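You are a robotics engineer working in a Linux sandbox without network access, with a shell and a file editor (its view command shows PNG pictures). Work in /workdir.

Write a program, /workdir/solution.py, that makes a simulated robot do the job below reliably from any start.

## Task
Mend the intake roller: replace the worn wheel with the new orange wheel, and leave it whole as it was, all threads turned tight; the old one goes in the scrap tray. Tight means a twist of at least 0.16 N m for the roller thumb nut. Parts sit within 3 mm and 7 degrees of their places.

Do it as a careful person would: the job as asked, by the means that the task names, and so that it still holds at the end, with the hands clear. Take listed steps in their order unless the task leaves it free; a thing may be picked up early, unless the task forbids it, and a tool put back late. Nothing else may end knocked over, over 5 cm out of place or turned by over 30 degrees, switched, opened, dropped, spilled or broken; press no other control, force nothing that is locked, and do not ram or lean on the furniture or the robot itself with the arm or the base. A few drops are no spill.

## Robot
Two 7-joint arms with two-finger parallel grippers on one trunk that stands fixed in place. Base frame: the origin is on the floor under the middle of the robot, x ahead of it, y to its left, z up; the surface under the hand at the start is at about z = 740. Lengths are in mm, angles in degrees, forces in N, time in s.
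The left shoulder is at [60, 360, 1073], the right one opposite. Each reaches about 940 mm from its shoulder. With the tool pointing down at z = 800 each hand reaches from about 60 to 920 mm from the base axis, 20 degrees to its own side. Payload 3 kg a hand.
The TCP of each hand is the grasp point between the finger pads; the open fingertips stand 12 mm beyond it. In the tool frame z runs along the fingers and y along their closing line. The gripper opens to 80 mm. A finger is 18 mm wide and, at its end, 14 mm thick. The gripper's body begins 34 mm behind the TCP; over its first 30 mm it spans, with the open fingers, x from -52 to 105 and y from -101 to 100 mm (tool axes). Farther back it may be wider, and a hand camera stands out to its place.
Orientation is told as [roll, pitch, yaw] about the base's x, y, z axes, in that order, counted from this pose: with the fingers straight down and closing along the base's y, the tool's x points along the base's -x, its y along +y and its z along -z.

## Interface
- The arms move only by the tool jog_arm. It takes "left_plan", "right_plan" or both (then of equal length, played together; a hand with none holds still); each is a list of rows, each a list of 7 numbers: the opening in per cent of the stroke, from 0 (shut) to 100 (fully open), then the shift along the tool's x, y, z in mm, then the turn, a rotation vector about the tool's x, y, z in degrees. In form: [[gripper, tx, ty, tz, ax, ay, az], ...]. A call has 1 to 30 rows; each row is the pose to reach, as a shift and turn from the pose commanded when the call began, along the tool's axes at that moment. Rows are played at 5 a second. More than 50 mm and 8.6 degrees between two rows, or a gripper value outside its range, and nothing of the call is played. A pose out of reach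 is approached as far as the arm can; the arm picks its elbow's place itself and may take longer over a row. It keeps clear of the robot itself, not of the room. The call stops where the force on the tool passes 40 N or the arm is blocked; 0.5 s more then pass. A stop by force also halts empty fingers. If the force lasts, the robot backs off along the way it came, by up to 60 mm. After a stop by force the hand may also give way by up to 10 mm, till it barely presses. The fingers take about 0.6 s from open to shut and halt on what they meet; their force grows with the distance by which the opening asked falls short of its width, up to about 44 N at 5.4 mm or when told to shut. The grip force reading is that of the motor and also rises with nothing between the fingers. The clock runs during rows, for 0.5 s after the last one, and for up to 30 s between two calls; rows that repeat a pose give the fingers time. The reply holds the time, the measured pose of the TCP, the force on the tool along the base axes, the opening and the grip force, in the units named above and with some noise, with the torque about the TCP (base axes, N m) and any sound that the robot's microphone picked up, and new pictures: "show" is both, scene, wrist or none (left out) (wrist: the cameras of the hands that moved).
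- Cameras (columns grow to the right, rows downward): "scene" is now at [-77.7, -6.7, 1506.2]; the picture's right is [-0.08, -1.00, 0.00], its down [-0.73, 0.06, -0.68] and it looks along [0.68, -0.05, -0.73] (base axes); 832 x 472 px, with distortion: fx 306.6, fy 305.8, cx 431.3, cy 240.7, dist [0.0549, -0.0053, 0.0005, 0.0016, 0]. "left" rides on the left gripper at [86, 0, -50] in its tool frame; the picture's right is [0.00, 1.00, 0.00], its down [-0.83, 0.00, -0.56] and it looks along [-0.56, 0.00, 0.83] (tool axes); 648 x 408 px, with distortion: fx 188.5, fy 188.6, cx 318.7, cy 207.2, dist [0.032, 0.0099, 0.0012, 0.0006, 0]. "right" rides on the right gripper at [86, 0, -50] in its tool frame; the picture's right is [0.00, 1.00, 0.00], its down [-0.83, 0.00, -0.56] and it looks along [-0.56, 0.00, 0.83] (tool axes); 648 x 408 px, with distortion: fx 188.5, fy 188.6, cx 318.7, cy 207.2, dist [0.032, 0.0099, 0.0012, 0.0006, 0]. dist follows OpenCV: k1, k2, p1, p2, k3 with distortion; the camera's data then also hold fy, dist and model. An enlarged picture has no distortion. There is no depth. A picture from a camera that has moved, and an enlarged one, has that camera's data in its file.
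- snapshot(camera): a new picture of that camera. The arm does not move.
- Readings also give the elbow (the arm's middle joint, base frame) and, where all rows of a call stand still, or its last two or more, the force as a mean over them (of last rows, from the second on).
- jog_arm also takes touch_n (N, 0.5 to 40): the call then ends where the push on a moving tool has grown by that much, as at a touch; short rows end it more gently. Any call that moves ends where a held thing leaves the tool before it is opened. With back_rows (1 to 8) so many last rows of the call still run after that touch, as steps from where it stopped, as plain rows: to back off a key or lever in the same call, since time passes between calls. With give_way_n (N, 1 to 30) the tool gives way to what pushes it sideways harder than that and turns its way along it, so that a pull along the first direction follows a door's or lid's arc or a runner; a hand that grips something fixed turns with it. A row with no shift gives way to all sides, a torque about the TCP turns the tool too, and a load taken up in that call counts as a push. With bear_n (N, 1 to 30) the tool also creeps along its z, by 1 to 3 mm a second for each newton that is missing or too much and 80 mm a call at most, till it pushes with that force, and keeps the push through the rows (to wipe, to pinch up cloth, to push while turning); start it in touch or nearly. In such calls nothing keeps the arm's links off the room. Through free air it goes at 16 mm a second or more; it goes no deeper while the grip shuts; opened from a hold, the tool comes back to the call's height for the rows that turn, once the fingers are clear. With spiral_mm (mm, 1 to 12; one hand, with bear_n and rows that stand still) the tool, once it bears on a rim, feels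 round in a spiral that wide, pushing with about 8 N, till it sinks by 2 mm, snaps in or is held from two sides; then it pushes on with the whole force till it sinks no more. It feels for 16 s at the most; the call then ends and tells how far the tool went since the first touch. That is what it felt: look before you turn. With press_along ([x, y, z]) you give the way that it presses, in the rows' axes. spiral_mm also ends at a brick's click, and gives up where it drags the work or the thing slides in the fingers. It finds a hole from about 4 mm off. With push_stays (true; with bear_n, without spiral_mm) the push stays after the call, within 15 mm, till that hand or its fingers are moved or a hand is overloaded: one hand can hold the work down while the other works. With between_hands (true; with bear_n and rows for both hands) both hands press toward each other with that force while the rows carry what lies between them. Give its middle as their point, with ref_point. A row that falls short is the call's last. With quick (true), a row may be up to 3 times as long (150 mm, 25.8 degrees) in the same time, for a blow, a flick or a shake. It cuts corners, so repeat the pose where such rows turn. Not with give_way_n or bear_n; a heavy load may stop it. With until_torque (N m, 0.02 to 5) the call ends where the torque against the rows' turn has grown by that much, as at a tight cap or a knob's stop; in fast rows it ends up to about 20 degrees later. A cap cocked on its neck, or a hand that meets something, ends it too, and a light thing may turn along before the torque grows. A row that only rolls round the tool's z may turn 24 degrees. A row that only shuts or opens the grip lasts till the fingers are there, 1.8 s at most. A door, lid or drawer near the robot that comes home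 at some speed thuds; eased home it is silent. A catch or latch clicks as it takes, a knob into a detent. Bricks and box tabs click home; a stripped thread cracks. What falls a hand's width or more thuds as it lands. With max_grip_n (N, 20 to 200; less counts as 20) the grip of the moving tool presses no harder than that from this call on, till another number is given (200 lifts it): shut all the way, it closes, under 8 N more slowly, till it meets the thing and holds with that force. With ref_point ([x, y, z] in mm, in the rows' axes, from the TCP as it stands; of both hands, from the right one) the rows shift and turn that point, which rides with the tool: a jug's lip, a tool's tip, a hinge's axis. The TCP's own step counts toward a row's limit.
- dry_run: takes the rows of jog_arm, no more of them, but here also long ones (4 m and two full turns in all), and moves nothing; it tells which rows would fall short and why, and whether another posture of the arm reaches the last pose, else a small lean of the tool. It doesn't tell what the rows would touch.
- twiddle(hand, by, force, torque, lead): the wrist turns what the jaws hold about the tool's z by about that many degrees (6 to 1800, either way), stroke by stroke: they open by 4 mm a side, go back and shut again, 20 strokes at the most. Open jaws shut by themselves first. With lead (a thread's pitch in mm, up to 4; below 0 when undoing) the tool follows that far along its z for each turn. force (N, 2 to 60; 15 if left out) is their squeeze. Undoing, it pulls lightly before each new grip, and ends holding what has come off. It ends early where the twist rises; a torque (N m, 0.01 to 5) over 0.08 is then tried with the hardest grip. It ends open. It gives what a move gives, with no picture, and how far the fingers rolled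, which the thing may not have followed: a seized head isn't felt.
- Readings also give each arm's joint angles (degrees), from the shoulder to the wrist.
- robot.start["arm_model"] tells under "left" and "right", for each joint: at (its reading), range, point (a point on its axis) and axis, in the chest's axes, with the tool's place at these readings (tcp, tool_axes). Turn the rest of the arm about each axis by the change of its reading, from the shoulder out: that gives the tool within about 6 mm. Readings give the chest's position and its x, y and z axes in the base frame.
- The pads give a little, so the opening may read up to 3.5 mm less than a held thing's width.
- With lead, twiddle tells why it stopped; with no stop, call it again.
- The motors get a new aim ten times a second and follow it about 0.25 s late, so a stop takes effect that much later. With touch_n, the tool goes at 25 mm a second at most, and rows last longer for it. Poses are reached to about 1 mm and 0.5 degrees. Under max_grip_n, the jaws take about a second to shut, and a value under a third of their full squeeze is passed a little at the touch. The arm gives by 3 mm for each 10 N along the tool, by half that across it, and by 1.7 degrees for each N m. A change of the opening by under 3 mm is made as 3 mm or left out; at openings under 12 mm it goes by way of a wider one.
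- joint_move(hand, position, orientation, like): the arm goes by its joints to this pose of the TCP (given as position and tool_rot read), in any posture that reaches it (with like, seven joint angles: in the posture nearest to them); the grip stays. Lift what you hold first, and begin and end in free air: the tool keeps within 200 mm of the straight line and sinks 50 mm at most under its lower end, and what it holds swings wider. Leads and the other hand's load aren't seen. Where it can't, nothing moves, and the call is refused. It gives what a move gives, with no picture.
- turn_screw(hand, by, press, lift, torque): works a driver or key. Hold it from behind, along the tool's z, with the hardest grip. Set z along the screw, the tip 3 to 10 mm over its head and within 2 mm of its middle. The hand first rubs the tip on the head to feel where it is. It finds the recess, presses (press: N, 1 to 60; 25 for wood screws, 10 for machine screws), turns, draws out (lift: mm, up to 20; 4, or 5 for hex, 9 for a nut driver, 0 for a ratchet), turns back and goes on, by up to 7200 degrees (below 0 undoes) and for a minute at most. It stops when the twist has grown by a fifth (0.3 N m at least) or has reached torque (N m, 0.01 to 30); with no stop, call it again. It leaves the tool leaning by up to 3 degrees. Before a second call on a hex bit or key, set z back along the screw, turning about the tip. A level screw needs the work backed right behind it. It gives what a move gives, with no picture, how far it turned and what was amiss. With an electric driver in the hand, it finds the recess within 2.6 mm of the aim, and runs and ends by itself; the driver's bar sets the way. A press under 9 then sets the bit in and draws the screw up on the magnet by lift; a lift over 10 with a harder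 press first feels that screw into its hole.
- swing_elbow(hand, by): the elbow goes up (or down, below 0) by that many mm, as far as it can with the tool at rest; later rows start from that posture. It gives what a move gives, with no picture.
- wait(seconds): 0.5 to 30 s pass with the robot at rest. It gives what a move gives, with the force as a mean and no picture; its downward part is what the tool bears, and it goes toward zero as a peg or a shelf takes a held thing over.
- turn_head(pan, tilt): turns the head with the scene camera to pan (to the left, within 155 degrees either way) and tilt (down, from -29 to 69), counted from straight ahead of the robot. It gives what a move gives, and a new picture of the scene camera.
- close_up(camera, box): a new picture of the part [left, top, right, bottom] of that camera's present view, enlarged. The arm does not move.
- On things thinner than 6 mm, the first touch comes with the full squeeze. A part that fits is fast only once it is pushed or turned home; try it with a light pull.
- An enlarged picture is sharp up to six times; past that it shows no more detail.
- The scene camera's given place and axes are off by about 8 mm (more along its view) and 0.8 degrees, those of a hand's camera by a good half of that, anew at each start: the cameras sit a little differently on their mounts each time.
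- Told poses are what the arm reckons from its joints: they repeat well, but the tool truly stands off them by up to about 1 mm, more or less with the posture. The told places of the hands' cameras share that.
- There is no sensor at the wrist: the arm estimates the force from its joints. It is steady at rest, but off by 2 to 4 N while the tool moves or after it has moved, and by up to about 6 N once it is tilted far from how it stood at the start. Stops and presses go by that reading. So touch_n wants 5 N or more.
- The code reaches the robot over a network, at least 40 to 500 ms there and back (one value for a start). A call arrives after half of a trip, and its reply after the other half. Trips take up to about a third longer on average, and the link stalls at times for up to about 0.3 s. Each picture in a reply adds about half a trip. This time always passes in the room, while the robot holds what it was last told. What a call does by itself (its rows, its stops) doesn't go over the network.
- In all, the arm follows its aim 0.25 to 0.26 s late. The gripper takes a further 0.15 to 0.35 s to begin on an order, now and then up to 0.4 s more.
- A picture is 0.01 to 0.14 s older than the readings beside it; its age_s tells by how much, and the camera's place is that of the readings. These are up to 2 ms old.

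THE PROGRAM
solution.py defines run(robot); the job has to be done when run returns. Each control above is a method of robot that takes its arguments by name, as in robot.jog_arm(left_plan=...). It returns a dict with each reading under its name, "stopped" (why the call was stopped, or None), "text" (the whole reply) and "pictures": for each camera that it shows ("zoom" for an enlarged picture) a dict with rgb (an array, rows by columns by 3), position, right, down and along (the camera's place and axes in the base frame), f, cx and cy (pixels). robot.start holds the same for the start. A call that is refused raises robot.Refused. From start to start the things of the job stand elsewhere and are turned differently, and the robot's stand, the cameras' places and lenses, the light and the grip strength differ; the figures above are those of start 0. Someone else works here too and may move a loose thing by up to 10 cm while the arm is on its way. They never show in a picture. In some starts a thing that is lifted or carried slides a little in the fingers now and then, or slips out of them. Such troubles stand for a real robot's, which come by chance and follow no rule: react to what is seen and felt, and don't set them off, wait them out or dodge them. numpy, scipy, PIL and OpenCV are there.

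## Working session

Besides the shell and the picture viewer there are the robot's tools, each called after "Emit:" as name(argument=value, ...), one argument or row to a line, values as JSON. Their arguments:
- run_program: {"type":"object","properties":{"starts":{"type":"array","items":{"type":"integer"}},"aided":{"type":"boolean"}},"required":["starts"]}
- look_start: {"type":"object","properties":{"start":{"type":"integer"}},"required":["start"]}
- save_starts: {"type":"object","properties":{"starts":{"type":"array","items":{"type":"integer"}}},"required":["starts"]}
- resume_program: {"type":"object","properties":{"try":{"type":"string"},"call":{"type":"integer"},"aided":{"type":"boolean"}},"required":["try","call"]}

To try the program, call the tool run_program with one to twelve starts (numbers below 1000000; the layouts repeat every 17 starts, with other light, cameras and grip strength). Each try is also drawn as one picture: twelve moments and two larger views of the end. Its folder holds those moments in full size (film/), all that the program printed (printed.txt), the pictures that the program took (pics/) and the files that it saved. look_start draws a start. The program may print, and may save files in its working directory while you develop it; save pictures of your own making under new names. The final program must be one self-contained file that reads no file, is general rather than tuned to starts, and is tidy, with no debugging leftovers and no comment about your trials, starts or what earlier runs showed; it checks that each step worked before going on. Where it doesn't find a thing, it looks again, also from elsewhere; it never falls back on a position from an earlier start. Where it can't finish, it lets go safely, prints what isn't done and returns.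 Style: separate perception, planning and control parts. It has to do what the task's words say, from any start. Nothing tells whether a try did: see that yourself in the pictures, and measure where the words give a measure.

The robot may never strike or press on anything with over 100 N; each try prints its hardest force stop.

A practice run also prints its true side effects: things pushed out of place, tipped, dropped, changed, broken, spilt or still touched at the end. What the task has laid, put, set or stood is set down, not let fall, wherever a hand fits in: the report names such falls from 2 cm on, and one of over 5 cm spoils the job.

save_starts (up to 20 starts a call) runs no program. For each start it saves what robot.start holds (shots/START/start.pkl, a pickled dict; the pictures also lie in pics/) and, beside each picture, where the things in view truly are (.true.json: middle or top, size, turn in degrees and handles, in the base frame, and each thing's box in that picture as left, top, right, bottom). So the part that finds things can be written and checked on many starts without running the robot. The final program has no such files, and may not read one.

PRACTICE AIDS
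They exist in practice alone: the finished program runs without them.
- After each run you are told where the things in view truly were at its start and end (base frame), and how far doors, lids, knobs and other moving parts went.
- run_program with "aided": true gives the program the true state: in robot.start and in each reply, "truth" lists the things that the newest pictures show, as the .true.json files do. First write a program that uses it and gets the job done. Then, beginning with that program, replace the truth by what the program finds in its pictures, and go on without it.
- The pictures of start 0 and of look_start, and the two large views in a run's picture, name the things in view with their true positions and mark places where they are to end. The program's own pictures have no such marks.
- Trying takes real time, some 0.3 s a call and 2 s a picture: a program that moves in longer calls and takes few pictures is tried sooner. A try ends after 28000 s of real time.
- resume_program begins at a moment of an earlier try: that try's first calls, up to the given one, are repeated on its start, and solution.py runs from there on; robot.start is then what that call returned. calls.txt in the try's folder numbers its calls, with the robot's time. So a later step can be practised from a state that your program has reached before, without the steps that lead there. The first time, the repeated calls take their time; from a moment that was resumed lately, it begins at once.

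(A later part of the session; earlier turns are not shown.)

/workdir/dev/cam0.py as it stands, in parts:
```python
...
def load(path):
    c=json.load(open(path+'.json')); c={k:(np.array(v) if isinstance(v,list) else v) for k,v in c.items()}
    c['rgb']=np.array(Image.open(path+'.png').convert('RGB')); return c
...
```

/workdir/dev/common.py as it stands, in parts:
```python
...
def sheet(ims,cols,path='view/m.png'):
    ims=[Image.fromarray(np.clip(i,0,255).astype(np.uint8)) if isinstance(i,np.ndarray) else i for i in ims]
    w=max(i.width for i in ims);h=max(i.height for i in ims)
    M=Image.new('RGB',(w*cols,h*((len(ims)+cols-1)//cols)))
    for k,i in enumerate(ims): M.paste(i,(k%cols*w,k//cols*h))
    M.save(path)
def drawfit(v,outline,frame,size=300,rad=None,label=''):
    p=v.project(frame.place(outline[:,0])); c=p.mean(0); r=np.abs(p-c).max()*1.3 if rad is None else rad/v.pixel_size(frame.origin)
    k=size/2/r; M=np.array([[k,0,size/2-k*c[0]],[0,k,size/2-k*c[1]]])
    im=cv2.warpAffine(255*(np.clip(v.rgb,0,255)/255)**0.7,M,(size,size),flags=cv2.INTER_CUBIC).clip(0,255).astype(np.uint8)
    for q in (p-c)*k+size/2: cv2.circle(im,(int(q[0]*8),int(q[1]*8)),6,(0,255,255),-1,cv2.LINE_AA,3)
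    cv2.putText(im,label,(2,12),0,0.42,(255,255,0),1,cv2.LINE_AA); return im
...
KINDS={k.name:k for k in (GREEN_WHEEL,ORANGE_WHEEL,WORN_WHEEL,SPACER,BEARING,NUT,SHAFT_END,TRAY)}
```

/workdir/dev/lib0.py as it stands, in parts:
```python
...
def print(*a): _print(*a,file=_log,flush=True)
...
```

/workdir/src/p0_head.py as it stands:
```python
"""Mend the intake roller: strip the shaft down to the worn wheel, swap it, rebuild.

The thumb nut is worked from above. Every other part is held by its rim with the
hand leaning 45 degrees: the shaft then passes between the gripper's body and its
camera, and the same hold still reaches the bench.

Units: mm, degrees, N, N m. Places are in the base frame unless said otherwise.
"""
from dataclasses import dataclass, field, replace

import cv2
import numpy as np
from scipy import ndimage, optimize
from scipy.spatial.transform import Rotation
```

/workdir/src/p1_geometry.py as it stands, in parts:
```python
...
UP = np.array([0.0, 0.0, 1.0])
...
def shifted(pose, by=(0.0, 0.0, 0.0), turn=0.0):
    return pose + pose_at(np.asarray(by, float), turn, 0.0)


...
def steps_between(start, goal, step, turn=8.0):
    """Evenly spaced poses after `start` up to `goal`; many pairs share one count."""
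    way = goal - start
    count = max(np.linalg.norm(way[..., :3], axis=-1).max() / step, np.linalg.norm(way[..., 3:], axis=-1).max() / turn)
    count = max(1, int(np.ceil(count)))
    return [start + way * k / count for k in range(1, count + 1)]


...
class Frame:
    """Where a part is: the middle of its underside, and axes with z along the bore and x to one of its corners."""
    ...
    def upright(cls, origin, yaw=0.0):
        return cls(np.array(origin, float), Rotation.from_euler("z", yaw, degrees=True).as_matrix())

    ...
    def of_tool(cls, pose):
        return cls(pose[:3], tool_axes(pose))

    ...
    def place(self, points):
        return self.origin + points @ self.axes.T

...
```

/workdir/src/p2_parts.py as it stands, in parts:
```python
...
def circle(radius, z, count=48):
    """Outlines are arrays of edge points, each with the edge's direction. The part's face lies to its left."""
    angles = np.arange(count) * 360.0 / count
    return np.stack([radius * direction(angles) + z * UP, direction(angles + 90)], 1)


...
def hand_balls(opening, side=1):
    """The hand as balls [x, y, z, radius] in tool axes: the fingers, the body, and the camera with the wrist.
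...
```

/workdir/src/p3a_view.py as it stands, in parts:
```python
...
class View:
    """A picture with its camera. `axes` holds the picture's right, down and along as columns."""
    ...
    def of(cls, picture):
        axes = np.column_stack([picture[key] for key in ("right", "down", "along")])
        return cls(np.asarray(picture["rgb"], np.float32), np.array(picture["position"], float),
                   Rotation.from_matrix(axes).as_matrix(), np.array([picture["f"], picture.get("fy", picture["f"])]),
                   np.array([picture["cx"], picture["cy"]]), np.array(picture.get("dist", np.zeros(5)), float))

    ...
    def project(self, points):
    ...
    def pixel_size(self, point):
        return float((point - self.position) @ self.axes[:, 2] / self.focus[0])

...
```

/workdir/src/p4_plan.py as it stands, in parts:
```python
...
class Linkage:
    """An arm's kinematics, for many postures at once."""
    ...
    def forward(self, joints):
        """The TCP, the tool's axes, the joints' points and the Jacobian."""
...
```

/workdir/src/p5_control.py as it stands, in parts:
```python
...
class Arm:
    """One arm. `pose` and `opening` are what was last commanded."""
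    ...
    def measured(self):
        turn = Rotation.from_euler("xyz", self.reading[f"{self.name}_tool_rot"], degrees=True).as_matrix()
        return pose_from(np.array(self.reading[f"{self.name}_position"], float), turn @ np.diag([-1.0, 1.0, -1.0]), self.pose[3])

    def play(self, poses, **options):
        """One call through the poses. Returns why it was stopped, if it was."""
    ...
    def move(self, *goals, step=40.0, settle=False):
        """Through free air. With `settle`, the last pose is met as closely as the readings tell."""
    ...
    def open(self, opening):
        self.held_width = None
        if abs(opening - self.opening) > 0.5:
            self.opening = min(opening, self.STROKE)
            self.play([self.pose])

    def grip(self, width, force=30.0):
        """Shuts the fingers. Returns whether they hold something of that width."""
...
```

Emit:
run_program(
  starts=[20,24,27,32,29],
  aided=true,
)

```text
start 20: the program ran to its end; ended at 315 s after 203 calls; force stops 0; side effects: rol nut on the floor; rol worn was dropped, not set down; picture: runs/021_start20/film.png
truly, at the start (base frame, mm): roller pulley middle [655.0, -130.0, 787.0], turned -90.0 degrees; green wheel middle [655.0, -130.0, 826.0], turned -90.0 degrees; orange wheel middle [679.0, -308.0, 746.0], turned -87.0 degrees; roller spacer middle [655.0, -130.0, 882.0], turned -90.0 degrees; green wheel middle [655.0, -130.0, 901.0], turned -90.0 degrees; roller spacer middle [655.0, -130.0, 920.0], turned -90.0 degrees; roller bearing middle [655.0, -130.0, 937.0], turned -90.0 degrees; roller thumb nut middle [655.0, -130.0, 950.0], turned -90.0 degrees; worn wheel middle [655.0, -130.0, 864.0], turned -90.0 degrees; rol scrap top [626.0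, 61.0, 744.0], turned -97.0 degrees; shim tin middle [545.0, 175.0, 749.0], turned -102.0 degrees
truly, at the end (base frame, mm): roller pulley middle [655.0, -130.0, 787.0], turned -90.0 degrees; green wheel middle [655.0, -130.0, 826.0], turned -90.0 degrees; roller spacer middle [655.0, -130.0, 845.0], turned -90.0 degrees; orange wheel middle [679.0, -308.0, 746.0], turned -87.0 degrees; roller spacer middle [207.0, 16.0, 58.0], turned -93.0 degrees; green wheel middle [578.0, -294.0, 746.0], turned -153.0 degrees; roller spacer middle [692.0, -209.0, 751.0], turned 93.0 degrees; roller bearing middle [571.0, -128.0, 745.0], turned -114.0 degrees; roller thumb nut middle [1111.0, -211.0, 13.0], turned 139.0 degrees; worn wheel middle [501.0, -38.0, 746.0], turned -110.0 degrees; rol scrap top [626.0, 61.0, 744.0], turned -97.0 degrees; scrap tray middle [626.0, 61.0, 754.0], turned -97.0 degrees; shim tin middle [545.0, 175.0, 749.0], turned -102.0 degrees; fuse pack middle [655.0, 175.0, 749.0], turned -4.0 degrees; green spares carton right front ear middle [515.0, 257.0, 741.0], turned to -0.0 degrees (shut 90.0, open 0.0); green spares carton right side middle [600.0, 257.0, 741.0], turned to 0.0 degrees (shut 90.0, open 0.0)
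truly, parts that move: green spares carton right front ear turns from 90 (shut) to 0 (open) degrees: -0 at the start, -0 to -0 on the way, -0 at the end; green spares carton inner wall turns from 90 (shut) to 0 (open) degrees: 0 at the start, 0 to 0 on the way, 0 at the end; green spares carton right side turns from 90 (shut) to 0 (open) degrees: 0 at the start, 0 to 0 on the way, 0 at the end

start 24: the program ran to its end; ended at 261 s after 190 calls; force stops 0; side effects: none; picture: runs/021_start24/film.png
truly, at the start (base frame, mm): roller pulley middle [655.0, -80.0, 787.0], turned -90.0 degrees; green wheel middle [655.0, -80.0, 826.0], turned -90.0 degrees; orange wheel middle [651.0, -338.0, 746.0], turned 96.0 degrees; roller spacer middle [655.0, -80.0, 882.0], turned -90.0 degrees; green wheel middle [655.0, -80.0, 901.0], turned -90.0 degrees; roller spacer middle [655.0, -80.0, 920.0], turned -90.0 degrees; roller bearing middle [655.0, -80.0, 937.0], turned -90.0 degrees; roller thumb nut middle [655.0, -80.0, 950.0], turned -90.0 degrees; worn wheel middle [655.0, -80.0, 864.0], turned -90.0 degrees; rol scrap top [773.0, -157.0, 744.0], turned 174.0 degrees; orange breaker middle [493.0, -410.0, 764.0], turned 0.0 degrees; yellow breaker middle [533.0, -410.0, 764.0], turned 0.0 degrees; green breaker middle [573.0, -410.0, 764.0], turned 0.0 degrees; shim tin middle [545.0, 225.0, 749.0], turned -102.0 degrees; fuse pack middle [655.0, 225.0, 749.0], turned -4.0 degrees; orange breaker middle [613.0, -410.0, 764.0], turned 0.0 degrees
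truly, at the end (base frame, mm): roller pulley middle [655.0, -80.0, 787.0], turned -90.0 degrees; green wheel middle [655.0, -80.0, 826.0], turned -90.0 degrees; orange wheel middle [651.0, -338.0, 746.0], turned 96.0 degrees; roller spacer middle [594.0, 43.0, 751.0], turned -101.0 degrees; green wheel middle [587.0, -87.0, 746.0], turned -96.0 degrees; roller spacer middle [850.0, 48.0, 750.0], turned -28.0 degrees; roller bearing middle [560.0, -14.0, 745.0], turned -86.0 degrees; roller thumb nut middle [459.0, -379.0, 747.0], turned 24.0 degrees; worn wheel middle [655.0, -80.0, 864.0], turned -90.0 degrees; rol scrap top [773.0, -157.0, 744.0], turned 174.0 degrees; scrap tray middle [773.0, -157.0, 754.0], turned 174.0 degrees; roller leaflet middle [972.0, -35.0, 873.0], turned -83.0 degrees; fuse pack middle [655.0, 225.0, 749.0], turned -4.0 degrees; orange breaker middle [653.0, -410.0, 764.0], turned 0.0 degrees; orange breaker middle [613.0, -410.0, 764.0], turned 0.0 degrees; relay middle [709.0, -410.0, 765.0], turned 0.0 degrees
truly, parts that move: green spares carton right front ear turns from 90 (shut) to 0 (open) degrees: -0 at the start, -0 to -0 on the way, -0 at the end; green spares carton right side turns from 90 (shut) to 0 (open) degrees: 0 at the start, 0 to 0 on the way, 0 at the end; green spares carton right back ear turns from 90 (shut) to 0 (open) degrees: 0 at the start, 0 to 0 on the way, 0 at the end; green spares carton right lid wing turns from 90 (shut) to 0 (open) degrees: 0 at the start, 0 to 0 on the way, 0 at the end

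start 27: the program ran to its end; ended at 310 s after 203 calls; force stops 0; side effects: rol worn was dropped, not set down; picture: runs/021_start27/film.png
truly, at the start (base frame, mm): roller pulley middle [555.0, -80.0, 787.0], turned -90.0 degrees; green wheel middle [555.0, -80.0, 826.0], turned -90.0 degrees; orange wheel middle [622.0, -190.0, 746.0], turned -151.0 degrees; roller spacer middle [555.0, -80.0, 882.0], turned -90.0 degrees; green wheel middle [555.0, -80.0, 901.0], turned -90.0 degrees; roller spacer middle [555.0, -80.0, 920.0], turned -90.0 degrees; roller bearing middle [555.0, -80.0, 937.0], turned -90.0 degrees; roller thumb nut middle [555.0, -80.0, 950.0], turned -90.0 degrees; worn wheel middle [555.0, -80.0, 864.0], turned -90.0 degrees; rol scrap top [667.0, -57.0, 744.0], turned -71.0 degrees; orange breaker middle [513.0, -410.0, 764.0], turned 0.0 degrees; green breaker middle [473.0, -410.0, 764.0], turned 0.0 degrees; orange breaker middle [553.0, -410.0, 764.0], turned 0.0 degrees
truly, at the end (base frame, mm): roller pulley middle [555.0, -80.0, 787.0], turned -90.0 degrees; green wheel middle [555.0, -80.0, 826.0], turned -90.0 degrees; roller spacer middle [555.0, -80.0, 845.0], turned -90.0 degrees; orange wheel middle [622.0, -190.0, 746.0], turned -151.0 degrees; roller spacer middle [690.0, 161.0, 751.0], turned -61.0 degrees; green wheel middle [560.0, 13.0, 765.0], turned -137.0 degrees; roller spacer middle [411.0, -282.0, 752.0], turned 4.0 degrees; roller bearing middle [462.0, -28.0, 744.0], turned 165.0 degrees; roller thumb nut middle [598.0, -38.0, 747.0], turned 166.0 degrees; worn wheel middle [442.0, -134.0, 746.0], turned -90.0 degrees; rol scrap top [679.0, -55.0, 744.0], turned -76.0 degrees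; scrap tray middle [679.0, -55.0, 754.0], turned -76.0 degrees; yellow breaker middle [433.0, -410.0, 764.0], turned 0.0 degrees; orange breaker middle [393.0, -410.0, 764.0], turned 0.0 degrees; green breaker middle [473.0, -410.0, 764.0], turned 0.0 degrees; orange breaker middle [513.0, -410.0, 764.0], turned 0.0 degrees
truly, parts that move: green spares carton right side turns from 90 (shut) to 0 (open) degrees: 0 at the start, 0 to 0 on the way, 0 at the end; green spares carton right front ear turns from 90 (shut) to 0 (open) degrees: -0 at the start, -0 to -0 on the way, -0 at the end; green spares carton right back ear turns from 90 (shut) to 0 (open) degrees: 0 at the start, 0 to 0 on the way, 0 at the end; green spares carton right lid wing turns from 90 (shut) to 0 (open) degrees: 0 at the start, 0 to 0 on the way, 0 at the end

start 32: the program ran to its end; ended at 331 s after 199 calls; force stops 0; side effects: rol worn was dropped, not set down; picture: runs/021_start32/film.png
truly, at the start (base frame, mm): roller pulley middle [505.0, 70.0, 787.0], turned -90.0 degrees; green wheel middle [505.0, 70.0, 826.0], turned -90.0 degrees; orange wheel middle [523.0, -63.0, 746.0], turned -145.0 degrees; green wheel middle [505.0, 70.0, 901.0], turned -90.0 degrees; roller spacer middle [505.0, 70.0, 920.0], turned -90.0 degrees; roller bearing middle [505.0, 70.0, 937.0], turned -90.0 degrees; roller thumb nut middle [505.0, 70.0, 950.0], turned -90.0 degrees; worn wheel middle [505.0, 70.0, 864.0], turned -90.0 degrees; rol scrap top [447.0, 203.0, 744.0], turned -83.0 degrees
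truly, at the end (base frame, mm): roller pulley middle [505.0, 70.0, 787.0], turned -90.0 degrees; roller spacer middle [505.0, 70.0, 807.0], turned -90.0 degrees; green wheel middle [505.0, 70.0, 826.0], turned -90.0 degrees; roller spacer middle [505.0, 70.0, 845.0], turned -90.0 degrees; orange wheel middle [523.0, -63.0, 746.0], turned -145.0 degrees; roller spacer middle [311.0, -1.0, 751.0], turned 31.0 degrees; green wheel middle [684.0, 235.0, 765.0], turned -91.0 degrees; roller spacer middle [334.0, 78.0, 752.0], turned -109.0 degrees; roller bearing middle [387.0, -69.0, 745.0], turned -130.0 degrees; roller thumb nut middle [376.0, 4.0, 753.0], turned -77.0 degrees; worn wheel middle [667.0, 28.0, 746.0], turned -99.0 degrees; rol scrap top [447.0, 203.0, 744.0], turned -83.0 degrees; roller leaflet middle [788.0, 122.0, 873.0], turned -85.0 degrees; relay middle [559.0, -260.0, 765.0], turned 0.0 degrees; scrap tray middle [447.0, 203.0, 754.0], turned -83.0 degrees; orange breaker middle [503.0, -260.0, 764.0], turned 0.0 degrees
truly, parts that move: green spares carton right front ear turns from 90 (shut) to 0 (open) degrees: -0 at the start, -0 to -0 on the way, -0 at the end; green spares carton right lid wing turns from 90 (shut) to 0 (open) degrees: 0 at the start, 0 to 0 on the way, 0 at the end; green spares carton right back ear turns from 90 (shut) to 0 (open) degrees: 0 at the start, 0 to 0 on the way, 0 at the end

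start 29: the program ran to its end; ended at 273 s after 203 calls; force stops 0; side effects: rol spacer on the floor; picture: runs/021_start29/film.png
truly, at the start (base frame, mm): roller pulley middle [605.0, -30.0, 787.0], turned -90.0 degrees; green wheel middle [605.0, -30.0, 826.0], turned -90.0 degrees; orange wheel middle [508.0, -107.0, 746.0], turned -29.0 degrees; roller spacer middle [605.0, -30.0, 882.0], turned -90.0 degrees; green wheel middle [605.0, -30.0, 901.0], turned -90.0 degrees; roller spacer middle [605.0, -30.0, 920.0], turned -90.0 degrees; roller bearing middle [605.0, -30.0, 937.0], turned -90.0 degrees; roller thumb nut middle [605.0, -30.0, 950.0], turned -90.0 degrees; worn wheel middle [605.0, -30.0, 864.0], turned -90.0 degrees; rol scrap top [625.0, 156.0, 744.0], turned -70.0 degrees; shim tin middle [495.0, 275.0, 749.0], turned -102.0 degrees; fuse pack middle [605.0, 275.0, 749.0], turned -4.0 degrees; scrap tray middle [625.0, 156.0, 754.0], turned -70.0 degrees; green spares carton right front ear middle [465.0, 357.0, 741.0], turned to -0.0 degrees (shut 90.0, open 0.0); green spares carton right side middle [550.0, 357.0, 741.0], turned to 0.0 degrees (shut 90.0, open 0.0); green spares carton right back ear middle [633.0, 357.0, 741.0], turned to 0.0 degrees (shut 90.0, open 0.0)
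truly, at the end (base frame, mm): roller pulley middle [605.0, -30.0, 787.0], turned -90.0 degrees; green wheel middle [605.0, -30.0, 826.0], turned -90.0 degrees; orange wheel middle [508.0, -107.0, 746.0], turned -29.0 degrees; roller spacer middle [537.0, 48.0, 752.0], turned -110.0 degrees; green wheel middle [620.0, -178.0, 746.0], turned -89.0 degrees; roller spacer middle [46.0, -298.0, 11.0], turned -74.0 degrees; roller bearing middle [487.0, 36.0, 745.0], turned -89.0 degrees; roller thumb nut middle [456.0, 154.0, 747.0], turned 93.0 degrees; worn wheel middle [605.0, -30.0, 864.0], turned -90.0 degrees; rol scrap top [625.0, 156.0, 744.0], turned -70.0 degrees; roller leaflet middle [855.0, -68.0, 873.0], turned -91.0 degrees; scrap tray middle [625.0, 156.0, 754.0], turned -70.0 degrees; fuse pack middle [605.0, 275.0, 749.0], turned -4.0 degrees; orange breaker middle [603.0, -360.0, 764.0], turned 0.0 degrees; orange breaker middle [563.0, -360.0, 764.0], turned 0.0 degrees; relay middle [659.0, -360.0, 765.0], turned 0.0 degrees
truly, parts that move: green spares carton right front ear turns from 90 (shut) to 0 (open) degrees: -0 at the start, -0 to -0 on the way, -0 at the end; green spares carton right side turns from 90 (shut) to 0 (open) degrees: 0 at the start, 0 to 0 on the way, 0 at the end; green spares carton right back ear turns from 90 (shut) to 0 (open) degrees: 0 at the start, 0 to 0 on the way, 0 at the end
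```

```bash
cd /workdir; grep -h "DROP\|^END\|left the tool\|<-" runs/021_start*/log.txt | cut -c1-170
```

```text
DROP thumb nut [ 575.6 -229.5  966.7  363.    33.4   31.7] ([1111.0, -211.0, 13.0], 90, 139.0, 536)
DROP bearing [ 535.2 -128.6  987.4  293.    52.8   20.2] ([571.0, -128.0, 745.0], 0, -114.0, 36)
DROP spacer [ 554.8 -208.9  941.1  323.    67.2  -31.5] ([692.0, -209.0, 751.0], 90, 93.0, 137)
DROP green wheel [ 575.7 -230.5  961.5   93.    70.9  -34.1] ([578.0, -294.0, 746.0], 180, -153.0, 63)
DROP spacer [ 515.8 -170.5  967.8  103.    72.8  -30.6] ([207.0, 16.0, 58.0], 180, -93.0, 361)
DROP worn wheel [515.2 -50.4 992.6  63.   48.9  18.5] ([501.0, -38.0, 746.0], 0, -110.0, 19)
END ok 314.8
DROP thumb nut [ 574.2 -179.8  960.8  363.    17.6  -32.2] ([459.0, -379.0, 747.0], 180, 24.0, 230)
DROP bearing [553.3 -19.5 953.4 343.   50.9  18.3] ([560.0, -14.0, 745.0], 0, -86.0, 9)
DROP spacer [ 553.4 -139.2  967.1  323.    39.3   13.4] ([850.0, 48.0, 750.0], 90, -28.0, 351)
DROP green wheel [633.3  40.6 990.  333.   31.4 -29.2] ([587.0, -87.0, 746.0], 0, -96.0, 136)
DROP spacer [613.3  40.6 956.4 333.   15.9  -9.3] ([594.0, 43.0, 751.0], 90, -101.0, 19)
   [184] t=252.8 TEXT stopped in row 4 (right hand): the held thing left the tool; the commanded pose is now the measured one
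END 184 252.8 Slipped('the part slipped out of the hand')
play:792 <- move:803 <- rise:913 <- lift_off_shaft:1110 <- _run:1335 <- run:1314
DROP thumb nut [474.7  19.9 958.8 356.9  13.7  -9.7] ([598.0, -38.0, 747.0], 0, 166.0, 136)
DROP bearing [453.7 -19.7 972.8 336.9  26.8  10.5] ([462.0, -28.0, 744.0], 180, 165.0, 12)
DROP spacer [ 453.8 -139.6  978.   326.9   71.3   24.7] ([411.0, -282.0, 752.0], 180, 4.0, 149)
DROP green wheel [533.8  40.4 971.3 326.9  71.6  -6.8] ([560.0, 13.0, 765.0], 90, -137.0, 38)
DROP spacer [474.4  40.8 994.1 286.9  35.4  19.2] ([690.0, 161.0, 751.0], 90, -61.0, 247)
DROP worn wheel [ 453.9 -159.5  954.3  316.9   20.9    9.7] ([442.0, -134.0, 746.0], 0, -90.0, 28)
END ok 309.7
DROP thumb nut [504.   31.3 964.6 369.   23.7  32.7] ([456.0, 154.0, 747.0], 180, 93.0, 132)
DROP bearing [503.1  31.6 986.8 339.   36.5  -0.1] ([487.0, 36.0, 745.0], 0, -89.0, 17)
DROP spacer [ 583.  -188.6  995.3  349.    27.9   -7.3] ([46.0, -298.0, 11.0], 90, -74.0, 548)
DROP green wheel [ 603.  -188.6  946.1  349.    47.8    2.7] ([620.0, -178.0, 746.0], 0, -89.0, 20)
DROP spacer [543.   91.3 957.5 359.   26.5  20.4] ([537.0, 48.0, 752.0], 0, -110.0, 44)
   [197] t=265.3 TEXT stopped in row 5 (right hand): the held thing left the tool; the commanded pose is now the measured one
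END 197 265.3 Slipped('the part slipped out of the hand')
play:792 <- move:803 <- rise:913 <- lift_off_shaft:1110 <- _run:1335 <- run:1314
DROP thumb nut [404.3  10.6 980.6 197.   33.9  -2.1] ([376.0, 5.0, 753.0], 90, -77.0, 29)
DROP bearing [404.3 -70.4 971.5  87.   47.1  24.7] ([387.0, -69.0, 745.0], 0, -130.0, 17)
DROP spacer [344.1 109.6 966.9  77.   17.1   2.5] ([334.0, 78.0, 752.0], 0, -109.0, 33)
DROP green wheel [603.4 250.1 980.6  27.   69.   25.9] ([684.0, 235.0, 765.0], 122, -91.0, 82)
DROP spacer [444.1 -30.4 975.5  77.   28.6 -22.8] ([311.0, -1.0, 751.0], 90, 31.0, 136)
DROP worn wheel [603.9   9.7 951.1  67.   63.3 -34. ] ([667.0, 28.0, 746.0], 180, -99.0, 66)
END ok 329.6
```

```bash
cd /workdir && for d in 021_start24 021_start29 021_start20 021_start27 021_start32; do echo $d; n=$(grep -n "max_grip_n': 30" runs/$d/moves.txt | tail -1 | cut -d: -f1); sed -n "$((n-1)),$((n+1))p" runs/$d/moves.txt | cut -c1-200; done
cat > dev/e14.py <<'E'

def run(robot):
    out=open('log.txt','w'); arm=Arm(robot,'right'); arm.opening=0.0; arm.held_width=None
    p0=arm.pose
    for k in range(1,13):
        arm.play([shifted(p0,UP*10*k)])
        r=arm.reading; print(k,r['stopped'],np.round(arm.measured()-p0,1),r['right_wrist_force'],r['right_opening'],file=out,flush=True)
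E
cat > dev/e15.py <<'E'

def run(robot):
    out=open('log.txt','w'); arm=Arm(robot,'right'); arm.opening=0.0; arm.held_width=None
    p0=arm.pose
    for k in range(6):
        arm.play(steps_between(p0,shifted(p0,UP*(75)),25.0))
        r=arm.reading; print(k,r['stopped'],np.round(arm.measured()-p0,1),r['right_wrist_force'],r['right_opening'],file=out,flush=True)
        if r['stopped']: break
        arm.play(steps_between(arm.pose,p0,15.0))
    robot.snapshot(camera='right')
E
cat src/p0_head.py src/p1_geometry.py src/p2_parts.py src/p3a_view.py src/p4_plan.py src/p5_control.py dev/e14.py > solution.py
```

```text
021_start24
182 250.0 right 3 {'touch_n': 8.0} [653.7, -78.5, 873.7] [-0.2, 45.1, 92.8] F [0.3, -2.3, -4.1] M [-0.09, -0.14, -0.06] o 69.9 0.0 [8, 57, 42, 75, -66, 100, -33] False
183 251.6 right 1 {'max_grip_n': 30.0} [654.5, -78.6, 873.8] [-0.3, 45.1, 92.8] F [0.9, -2.0, -4.3] M [-0.13, -0.16, -0.07] o 49.6 27.4 [8, 57, 42, 75, -66, 100, -33] False
184 252.8 right 5 {} [654.0, -78.7, 954.4] [-0.2, 44.9, 92.9] F [-0.6, -1.8, -2.9] M [0.13, -0.19, 0.03] o 29.6 0.0 [6, 51, 45, 74, -63, 105, -37] True
021_start29
195 261.6 right 3 {'touch_n': 8.0} [603.0, -28.3, 874.6] [-0.3, 44.8, 148.8] F [-1.6, -0.1, 0.2] M [-0.07, 0.12, 0.03] o 71.0 0.0 [25, 29, 14, 112, -75, 49, -52] False
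196 263.6 right 1 {'max_grip_n': 30.0} [602.9, -28.3, 874.4] [-0.3, 44.8, 148.8] F [-1.2, 0.1, -0.1] M [-0.12, 0.17, -0.05] o 49.8 27.2 [25, 29, 14, 112, -75, 49, -52] False
197 265.3 right 5 {} [602.3, -28.2, 994.4] [-0.1, 44.8, 148.9] F [-2.5, 1.0, -1.4] M [-0.22, -0.02, -0.17] o 33.8 0.1 [23, 17, 17, 114, -64, 53, -66] True
021_start20
189 295.1 right 3 {'touch_n': 8.0} [655.8, -130.9, 875.2] [0.4, 44.9, -96.9] F [1.6, -1.3, -1.7] M [0.04, 0.14, 0.25] o 72.5 0.1 [-122, -41, 130, 112, 92, 67, 51] False
190 296.9 right 1 {'max_grip_n': 30.0} [654.9, -130.4, 875.3] [0.1, 44.9, -97.0] F [-1.4, -1.9, -1.2] M [0.05, 0.27, 0.27] o 49.7 26.7 [-122, -41, 130, 112, 92, 67, 51] False
191 298.6 right 5 {} [655.7, -130.8, 995.7] [0.3, 44.9, -96.9] F [0.3, -0.5, -1.4] M [0.02, 0.14, -0.01] o 49.7 26.7 [-115, -28, 120, 113, 79, 67, 62] False
021_start27
189 289.9 right 3 {'touch_n': 8.0} [553.6, -78.9, 875.3] [0.0, 45.1, 137.1] F [-0.9, -2.1, 2.7] M [0.22, 0.07, 0.19] o 72.6 0.0 [6, 27, 35, 122, -76, 62, -42] False
190 292.4 right 1 {'max_grip_n': 30.0} [553.8, -79.0, 874.9] [0.1, 45.1, 137.1] F [-1.0, -2.3, 3.1] M [0.22, 0.13, 0.19] o 49.6 23.8 [6, 27, 35, 122, -76, 62, -42] False
191 294.0 right 5 {} [553.8, -80.3, 995.8] [0.1, 45.0, 137.0] F [1.0, -1.6, 1.2] M [0.19, 0.19, -0.06] o 49.8 24.4 [2, 11, 39, 123, -62, 62, -57] False
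021_start32
189 315.9 left 3 {'touch_n': 8.0} [503.2, 69.8, 873.7] [-0.2, 45.3, -113.0] F [0.9, 2.0, 1.7] M [-0.33, -0.26, 0.22] o 71.0 0.1 [24, 27, 23, 116, -53, 73, -33] False
190 317.9 left 1 {'max_grip_n': 30.0} [504.5, 69.2, 874.3] [0.1, 45.2, -112.8] F [4.7, -1.3, 1.7] M [-0.08, -0.23, 0.12] o 49.8 25.8 [24, 27, 23, 116, -54, 73, -32] False
191 319.6 left 5 {} [503.3, 70.0, 995.8] [-0.1, 45.2, -112.9] F [1.2, 0.0, -2.6] M [0.22, -0.36, 0.03] o 49.5 23.9 [22, 14, 25, 116, -46, 80, -43] False
```

Emit:
resume_program(
  try="021_start24",
  call=183,
  aided=true,
)

```text
start 24: the program ran to its end; ended at 261 s after 12 calls; force stops 0; side effects: rol worn is still touched; picture: runs/022_start24/film.png
truly, at the start (base frame, mm): roller pulley middle [655.0, -80.0, 787.0], turned -90.0 degrees; green wheel middle [655.0, -80.0, 826.0], turned -90.0 degrees; orange wheel middle [651.0, -338.0, 746.0], turned 96.0 degrees; roller spacer middle [655.0, -80.0, 882.0], turned -90.0 degrees; green wheel middle [655.0, -80.0, 901.0], turned -90.0 degrees; roller spacer middle [655.0, -80.0, 920.0], turned -90.0 degrees; roller bearing middle [655.0, -80.0, 937.0], turned -90.0 degrees; roller thumb nut middle [655.0, -80.0, 950.0], turned -90.0 degrees; worn wheel middle [655.0, -80.0, 864.0], turned -90.0 degrees; rol scrap top [773.0, -157.0, 744.0], turned 174.0 degrees; orange breaker middle [493.0, -410.0, 764.0], turned 0.0 degrees; yellow breaker middle [533.0, -410.0, 764.0], turned 0.0 degrees; green breaker middle [573.0, -410.0, 764.0], turned 0.0 degrees; shim tin middle [545.0, 225.0, 749.0], turned -102.0 degrees; fuse pack middle [655.0, 225.0, 749.0], turned -4.0 degrees; orange breaker middle [613.0, -410.0, 764.0],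 turned 0.0 degrees
truly, at the end (base frame, mm): roller pulley middle [655.0, -80.0, 787.0], turned -90.0 degrees; green wheel middle [655.0, -80.0, 826.0], turned -90.0 degrees; roller spacer middle [655.0, -80.0, 845.0], turned -90.0 degrees; orange wheel middle [651.0, -338.0, 746.0], turned 96.0 degrees; roller spacer middle [594.0, 43.0, 751.0], turned -101.0 degrees; green wheel middle [587.0, -87.0, 746.0], turned -96.0 degrees; roller spacer middle [850.0, 48.0, 750.0], turned -28.0 degrees; roller bearing middle [560.0, -14.0, 745.0], turned -86.0 degrees; roller thumb nut middle [459.0, -379.0, 747.0], turned 24.0 degrees; worn wheel middle [654.0, -79.0, 982.0], turned -92.0 degrees; rol scrap top [773.0, -157.0, 744.0], turned 174.0 degrees; scrap tray middle [773.0, -157.0, 754.0], turned 174.0 degrees; roller leaflet middle [972.0, -35.0, 873.0], turned -83.0 degrees; fuse pack middle [655.0, 225.0, 749.0], turned -4.0 degrees; orange breaker middle [653.0, -410.0, 764.0], turned 0.0 degrees; orange breaker middle [613.0, -410.0, 764.0], turned 0.0 degrees
truly, parts that move: green spares carton right front ear turns from 90 (shut) to 0 (open) degrees: -0 at the start, -0 to -0 on the way, -0 at the end; green spares carton right side turns from 90 (shut) to 0 (open) degrees: 0 at the start, 0 to 0 on the way, 0 at the end; green spares carton right back ear turns from 90 (shut) to 0 (open) degrees: 0 at the start, 0 to 0 on the way, 0 at the end
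```

```bash
cd /workdir && cat runs/022_start24/log.txt; cat src/p0_head.py src/p1_geometry.py src/p2_parts.py src/p3a_view.py src/p4_plan.py src/p5_control.py dev/e15.py > solution.py
```

```text
1 None [-0.2 -0.1 10.  -0.   0.   0.1] [4.9, -2.6, -6.6] 49.6
2 None [-0.2 -0.3 19.2 -0.   0.   0.1] [5.0, -1.3, -6.3] 49.6
3 None [-0.1 -0.2 29.3  0.   0.   0. ] [4.6, -1.3, -7.2] 49.6
4 None [-0.1 -0.1 39.   0.   0.   0. ] [5.3, -0.6, -8.1] 49.6
5 None [-0.3 -0.1 49.2  0.   0.   0. ] [3.8, 0.7, -7.1] 49.6
6 None [-0.2 -0.2 59.7  0.   0.   0.1] [3.3, -0.2, -4.8] 49.6
7 None [-0.1 -0.1 69.3  0.   0.   0. ] [2.8, -1.3, -6.4] 49.6
8 None [-0.3 -0.3 80.  -0.   0.   0.1] [4.4, -0.3, -5.9] 49.6
9 None [-1.  -0.1 90.   0.   0.   0. ] [-0.5, -1.1, -3.0] 49.6
10 None [ -0.8  -0.4 100.5   0.    0.    0. ] [0.3, -2.4, -3.7] 49.6
11 None [ -1.   -0.7 110.4   0.    0.    0. ] [2.5, -3.1, -3.9] 49.6
12 None [ -0.7   0.5 120.4   0.    0.    0. ] [0.6, -2.7, -4.3] 49.6
```

Emit:
resume_program(
  try="021_start24",
  call=183,
  aided=true,
)

```text
start 24: the program ran to its end; ended at 256 s after 4 calls; force stops 0; side effects: none; picture: runs/023_start24/film.png
truly, at the start (base frame, mm): roller pulley middle [655.0, -80.0, 787.0], turned -90.0 degrees; green wheel middle [655.0, -80.0, 826.0], turned -90.0 degrees; orange wheel middle [651.0, -338.0, 746.0], turned 96.0 degrees; roller spacer middle [655.0, -80.0, 882.0], turned -90.0 degrees; green wheel middle [655.0, -80.0, 901.0], turned -90.0 degrees; roller spacer middle [655.0, -80.0, 920.0], turned -90.0 degrees; roller bearing middle [655.0, -80.0, 937.0], turned -90.0 degrees; roller thumb nut middle [655.0, -80.0, 950.0], turned -90.0 degrees; worn wheel middle [655.0, -80.0, 864.0], turned -90.0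 degrees; rol scrap top [773.0, -157.0, 744.0], turned 174.0 degrees; orange breaker middle [493.0, -410.0, 764.0], turned 0.0 degrees; yellow breaker middle [533.0, -410.0, 764.0], turned 0.0 degrees; green breaker middle [573.0, -410.0, 764.0], turned 0.0 degrees; shim tin middle [545.0, 225.0, 749.0], turned -102.0 degrees; fuse pack middle [655.0, 225.0, 749.0], turned -4.0 degrees; orange breaker middle [613.0, -410.0, 764.0], turned 0.0 degrees
truly, at the end (base frame, mm): roller pulley middle [655.0, -80.0, 787.0], turned -90.0 degrees; roller spacer middle [655.0, -80.0, 807.0], turned -90.0 degrees; green wheel middle [655.0, -80.0, 826.0], turned -90.0 degrees; roller spacer middle [655.0, -80.0, 845.0], turned -90.0 degrees; orange wheel middle [651.0, -338.0, 746.0], turned 96.0 degrees; roller spacer middle [594.0, 43.0, 751.0], turned -101.0 degrees; green wheel middle [587.0, -87.0, 746.0], turned -96.0 degrees; roller spacer middle [850.0, 48.0, 750.0], turned -28.0 degrees; roller bearing middle [560.0, -14.0, 745.0], turned -86.0 degrees; roller thumb nut middle [459.0, -379.0, 747.0], turned 24.0 degrees; worn wheel middle [655.0, -80.0, 864.0], turned -90.0 degrees; rol scrap top [773.0, -157.0, 744.0], turned 174.0 degrees; scrap tray middle [773.0, -157.0, 754.0], turned 174.0 degrees; roller leaflet middle [972.0, -35.0, 873.0], turned -83.0 degrees; fuse pack middle [655.0, 225.0, 749.0], turned -4.0 degrees; orange breaker middle [653.0, -410.0, 764.0], turned 0.0 degrees
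```

```bash
cd /workdir; cat runs/023_start24/log.txt
```

```text
0 None [-0.1 -0.3 75.5 -0.  -0.1  0.1] [3.4, -0.9, -4.8] 49.6
1 stopped in row 3 (right hand): the held thing left the tool; the commanded pose is now the measured one [-0.7  0.1 73.   0.2 -0.1 -0.1] [-1.9, -0.4, -3.6] 22.6
```

```bash
cd /workdir && cat > dev/e15.py <<'E'

def run(robot):
    out=open('log.txt','w'); arm=Arm(robot,'right'); arm.opening=0.0; arm.held_width=None
    p0=arm.pose
    for step,force in ((10.0,30),(25.0,30),(25.0,200),(10.0,30),(25.0,30)):
        arm.open(70); arm.move(p0,settle=True); arm.grip(50.8,force); arm.held_width=None
        res=[]
        for k in range(6):
            arm.play(steps_between(p0,shifted(p0,UP*(75)),step))
            r=arm.reading; res.append((round(arm.measured()[2]-p0[2]),round(r['right_wrist_force'][2]),r['right_opening'])+(('STOP '+r['stopped'][:60],) if r['stopped'] else ()))
            if r['stopped']:
                arm.open(70); arm.move(p0,step=20.0,settle=True); arm.grip(50.8,force); arm.held_width=None
            else: arm.play(steps_between(arm.pose,p0,10.0))
        print(step,force,res,file=out,flush=True)
E
cat src/p0_head.py src/p1_geometry.py src/p2_parts.py src/p3a_view.py src/p4_plan.py src/p5_control.py dev/e15.py > solution.py
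```

```text
(no output)
```

Emit:
resume_program(
  try="021_start24",
  call=183,
)

```text
start 24: the program ran to its end; ended at 403 s after 91 calls; force stops 0; side effects: rol worn is still touched; picture: runs/024_start24/film.png
truly, at the start (base frame, mm): roller pulley middle [655.0, -80.0, 787.0], turned -90.0 degrees; green wheel middle [655.0, -80.0, 826.0], turned -90.0 degrees; orange wheel middle [651.0, -338.0, 746.0], turned 96.0 degrees; roller spacer middle [655.0, -80.0, 882.0], turned -90.0 degrees; green wheel middle [655.0, -80.0, 901.0], turned -90.0 degrees; roller spacer middle [655.0, -80.0, 920.0], turned -90.0 degrees; roller bearing middle [655.0, -80.0, 937.0], turned -90.0 degrees; roller thumb nut middle [655.0, -80.0, 950.0], turned -90.0 degrees; worn wheel middle [655.0, -80.0, 864.0], turned -90.0 degrees; rol scrap top [773.0, -157.0, 744.0], turned 174.0 degrees; orange breaker middle [493.0, -410.0, 764.0], turned 0.0 degrees; yellow breaker middle [533.0, -410.0, 764.0], turned 0.0 degrees; green breaker middle [573.0, -410.0, 764.0], turned 0.0 degrees; shim tin middle [545.0, 225.0, 749.0], turned -102.0 degrees; fuse pack middle [655.0, 225.0, 749.0], turned -4.0 degrees; orange breaker middle [613.0, -410.0, 764.0], turned 0.0 degrees
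truly, at the end (base frame, mm): roller pulley middle [655.0, -80.0, 787.0], turned -90.0 degrees; roller spacer middle [655.0, -80.0, 807.0], turned -90.0 degrees; green wheel middle [655.0, -80.0, 826.0], turned -90.0 degrees; roller spacer middle [655.0, -80.0, 845.0], turned -90.0 degrees; orange wheel middle [651.0, -338.0, 746.0], turned 96.0 degrees; roller spacer middle [594.0, 43.0, 751.0], turned -101.0 degrees; green wheel middle [587.0, -87.0, 746.0], turned -96.0 degrees; roller spacer middle [850.0, 48.0, 750.0], turned -28.0 degrees; roller bearing middle [560.0, -14.0, 745.0], turned -86.0 degrees; roller thumb nut middle [459.0, -379.0, 747.0], turned 24.0 degrees; worn wheel middle [655.0, -80.0, 864.0], turned -92.0 degrees; rol scrap top [773.0, -157.0, 744.0], turned 174.0 degrees; scrap tray middle [773.0, -157.0, 754.0], turned 174.0 degrees; roller leaflet middle [972.0, -35.0, 873.0], turned -83.0 degrees; fuse pack middle [655.0, 225.0, 749.0], turned -4.0 degrees; shim tin middle [545.0, 225.0, 749.0], turned -102.0 degrees
```

```bash
cd /workdir && cat runs/024_start24/log.txt
python3 - <<'E'
exec(open('/workdir/dev/common.py').read())
ims=[];sc=[]
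for f in sorted(glob.glob('runs/021_*/drops.pkl')):
    for s in pickle.load(open(f,'rb')):
        if s['tag']=='hover' and s['truth'] and (s['truth'].get('tilt')!=0 or s['kind']=='thumb nut'):
            v=View(**{**s['view'],'rgb':s['view']['rgb'].astype(np.float32)}); c=np.array(s['truth']['centre'],float)
            ims.append(drawfit(v,circle(0.1,0,4),Frame.upright(c),250,rad=1.35*KINDS[s['kind']].radius+4,label=f"{s['kind']} {s['truth'].get('tilt')} {f[-12:-10]}"))
sheet(ims,5)
E
```

```text
10.0 30 [(75, -3, 49.6), (75, -3, 49.6), (76, -4, 49.6), (76, -3, 49.6), (76, -4, 49.6), (76, -4, 49.6)]
25.0 30 [(75, -3, 49.6), (75, -2, 49.6), (76, -4, 49.6), (76, -5, 49.6), (76, -3, 49.6), (75, -2, 44.0, 'STOP stopped in row 3 (right hand): the held thing left the tool;')]
25.0 200 [(75, -3, 49.6), (75, -5, 49.6), (75, -4, 49.6), (75, -2, 49.6), (75, -4, 49.6), (74, -4, 49.6)]
10.0 30 [(75, -3, 49.6), (76, -3, 49.6), (76, -5, 49.6), (76, -3, 49.6), (76, -4, 49.6), (76, -4, 49.6)]
25.0 30 [(74, -3, 49.6), (74, -5, 49.6), (74, -3, 43.7, 'STOP stopped in row 3 (right hand): the held thing left the tool;'), (75, -6, 49.6), (75, -4, 49.6), (76, -5, 49.6)]
```

View /workdir/view/m.png

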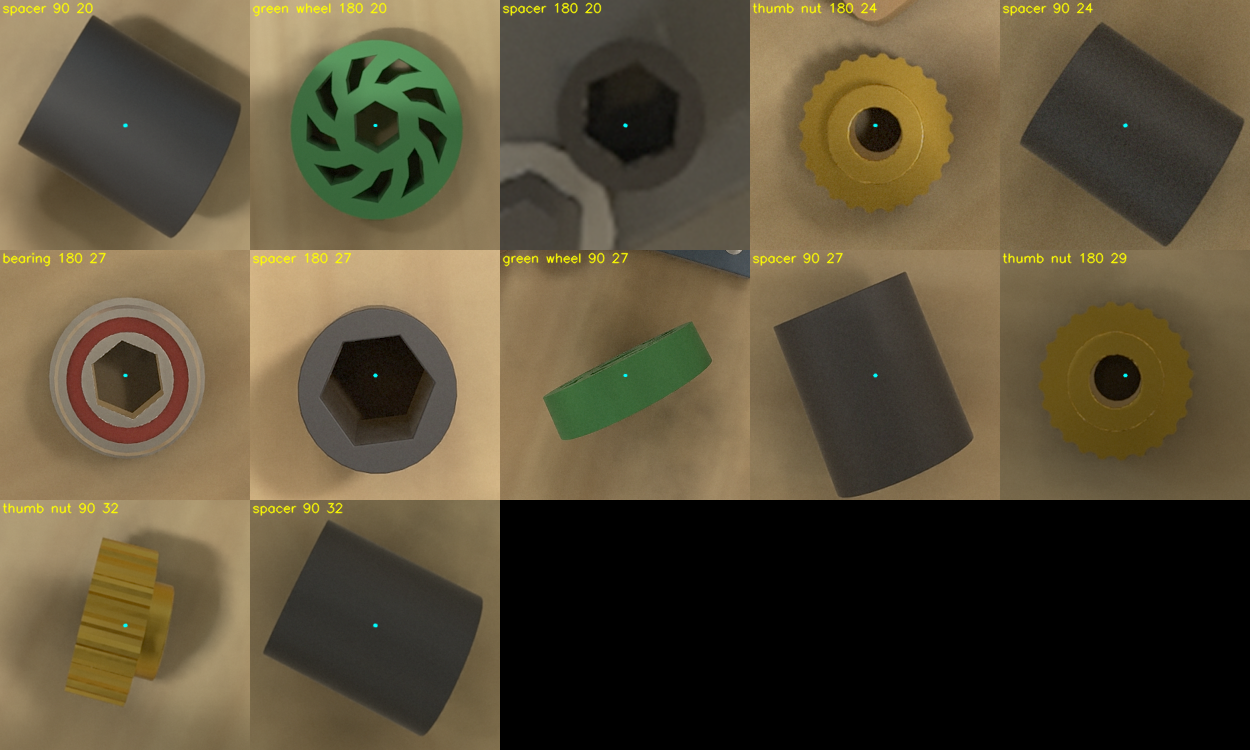

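```bash
cd /workdir && grep -h "lowered" runs/018_start*/log.txt | cut -d' ' -f3- | tr '\n' ';'; python3 - <<'E'
exec(open('/workdir/dev/common.py').read())
seen=set()
for f in sorted(glob.glob('runs/021_*/drops.pkl')):
    for s in pickle.load(open(f,'rb')):
        if s['tag']=='hover' and s['truth'] and (s['kind'],s['truth'].get('tilt')) not in seen:
            seen.add((s['kind'],s['truth'].get('tilt'))); print(s['truth'])
ims=[]
for f in ('runs/021_start27/drops.pkl','runs/021_start32/drops.pkl'):
    for s in [s for s in pickle.load(open(f,'rb')) if s['tag']=='scene'][:3]:
        v=View.of(s['pic']); arm='left' if s['side']==1 else 'right'; st=s['start']
        L=Linkage(st['arm_model'][arm],st['chest position'],st['chest axes'])
        tcp,ax,pts,J=L.forward(s['joints'][None]); ways=J[0,3:].T/L.LEVER; T=Frame.of_tool(s['pose'])
        B=[(T.place(b[:3]),b[3],(0,255,255)) for b in hand_balls(50,s['side'])[2]]
        B+=[(pts[0,4]+sh*(pts[0,3]-pts[0,4]),r,(0,255,0)) for sh,r in ((0,62),(.25,56),(.5,56))]
        B+=[(pts[0,4]+s['side']*70*ways[5],55,(255,0,255))]
        c=v.project(T.place(np.array([0,0,-170.]))); k=1.7
        M=np.array([[k,0,210-k*c[0]],[0,k,170-k*c[1]]]); im=cv2.warpAffine(v.rgb,M,(420,340),flags=cv2.INTER_CUBIC).clip(0,255).astype(np.uint8)
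        for p,r,col in B:
            q2=(v.project(p)-c)*k+[210,170]; cv2.circle(im,(int(q2[0]),int(q2[1])),int(k*r/v.pixel_size(p)),col,1,cv2.LINE_AA)
        ims.append(im)
sheet(ims,3)
E
```

```text
lowered True -2.1;lowered True -0.7;lowered True 0.8;lowered True 0.3;lowered True -2.4;lowered True -0.0;lowered True -0.7;lowered True -0.0;lowered True -1.1;{'name': 'roller bearing', 'centre': [571.0, -128.0, 745.0], 'size': [32.0, 32.0, 9.0], 'yaw': -114.0, 'tilt': 0, 'foot_top_z': [740.0, 749.0]}
{'name': 'roller spacer', 'centre': [692.0, -209.0, 751.0], 'size': [21.0, 21.0, 25.0], 'yaw': 93.0, 'tilt': 90, 'foot_top_z': [737.0, 764.0]}
{'name': 'green wheel', 'centre': [578.0, -294.0, 746.0], 'size': [51.0, 51.0, 13.0], 'yaw': -153.0, 'tilt': 180, 'foot_top_z': [740.0, 753.0]}
{'name': 'roller spacer', 'centre': [207.0, 16.0, 58.0], 'size': [21.0, 21.0, 25.0], 'yaw': -93.0, 'tilt': 180, 'foot_top_z': [46.0, 71.0]}
{'name': 'worn wheel', 'centre': [501.0, -38.0, 746.0], 'size': [51.0, 51.0, 13.0], 'yaw': -110.0, 'tilt': 0, 'foot_top_z': [740.0, 753.0]}
{'name': 'roller thumb nut', 'centre': [459.0, -379.0, 747.0], 'size': [26.0, 26.0, 14.0], 'yaw': 24.0, 'tilt': 180, 'foot_top_z': [740.0, 754.0]}
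{'name': 'roller bearing', 'centre': [462.0, -28.0, 744.0], 'size': [32.0, 32.0, 9.0], 'yaw': 165.0, 'tilt': 180, 'foot_top_z': [740.0, 749.0]}
{'name': 'green wheel', 'centre': [560.0, 13.0, 765.0], 'size': [51.0, 51.0, 13.0], 'yaw': -137.0, 'tilt': 90, 'foot_top_z': [732.0, 798.0]}
{'name': 'green wheel', 'centre': [620.0, -178.0, 746.0], 'size': [51.0, 51.0, 13.0], 'yaw': -89.0, 'tilt': 0, 'foot_top_z': [740.0, 753.0]}
{'name': 'roller spacer', 'centre': [537.0, 48.0, 752.0], 'size': [21.0, 21.0, 25.0], 'yaw': -110.0, 'tilt': 0, 'foot_top_z': [740.0, 765.0]}
{'name': 'roller thumb nut', 'centre': [376.0, 5.0, 753.0], 'size': [26.0, 26.0, 14.0], 'yaw': -77.0, 'tilt': 90, 'foot_top_z': [737.0, 769.0]}
```

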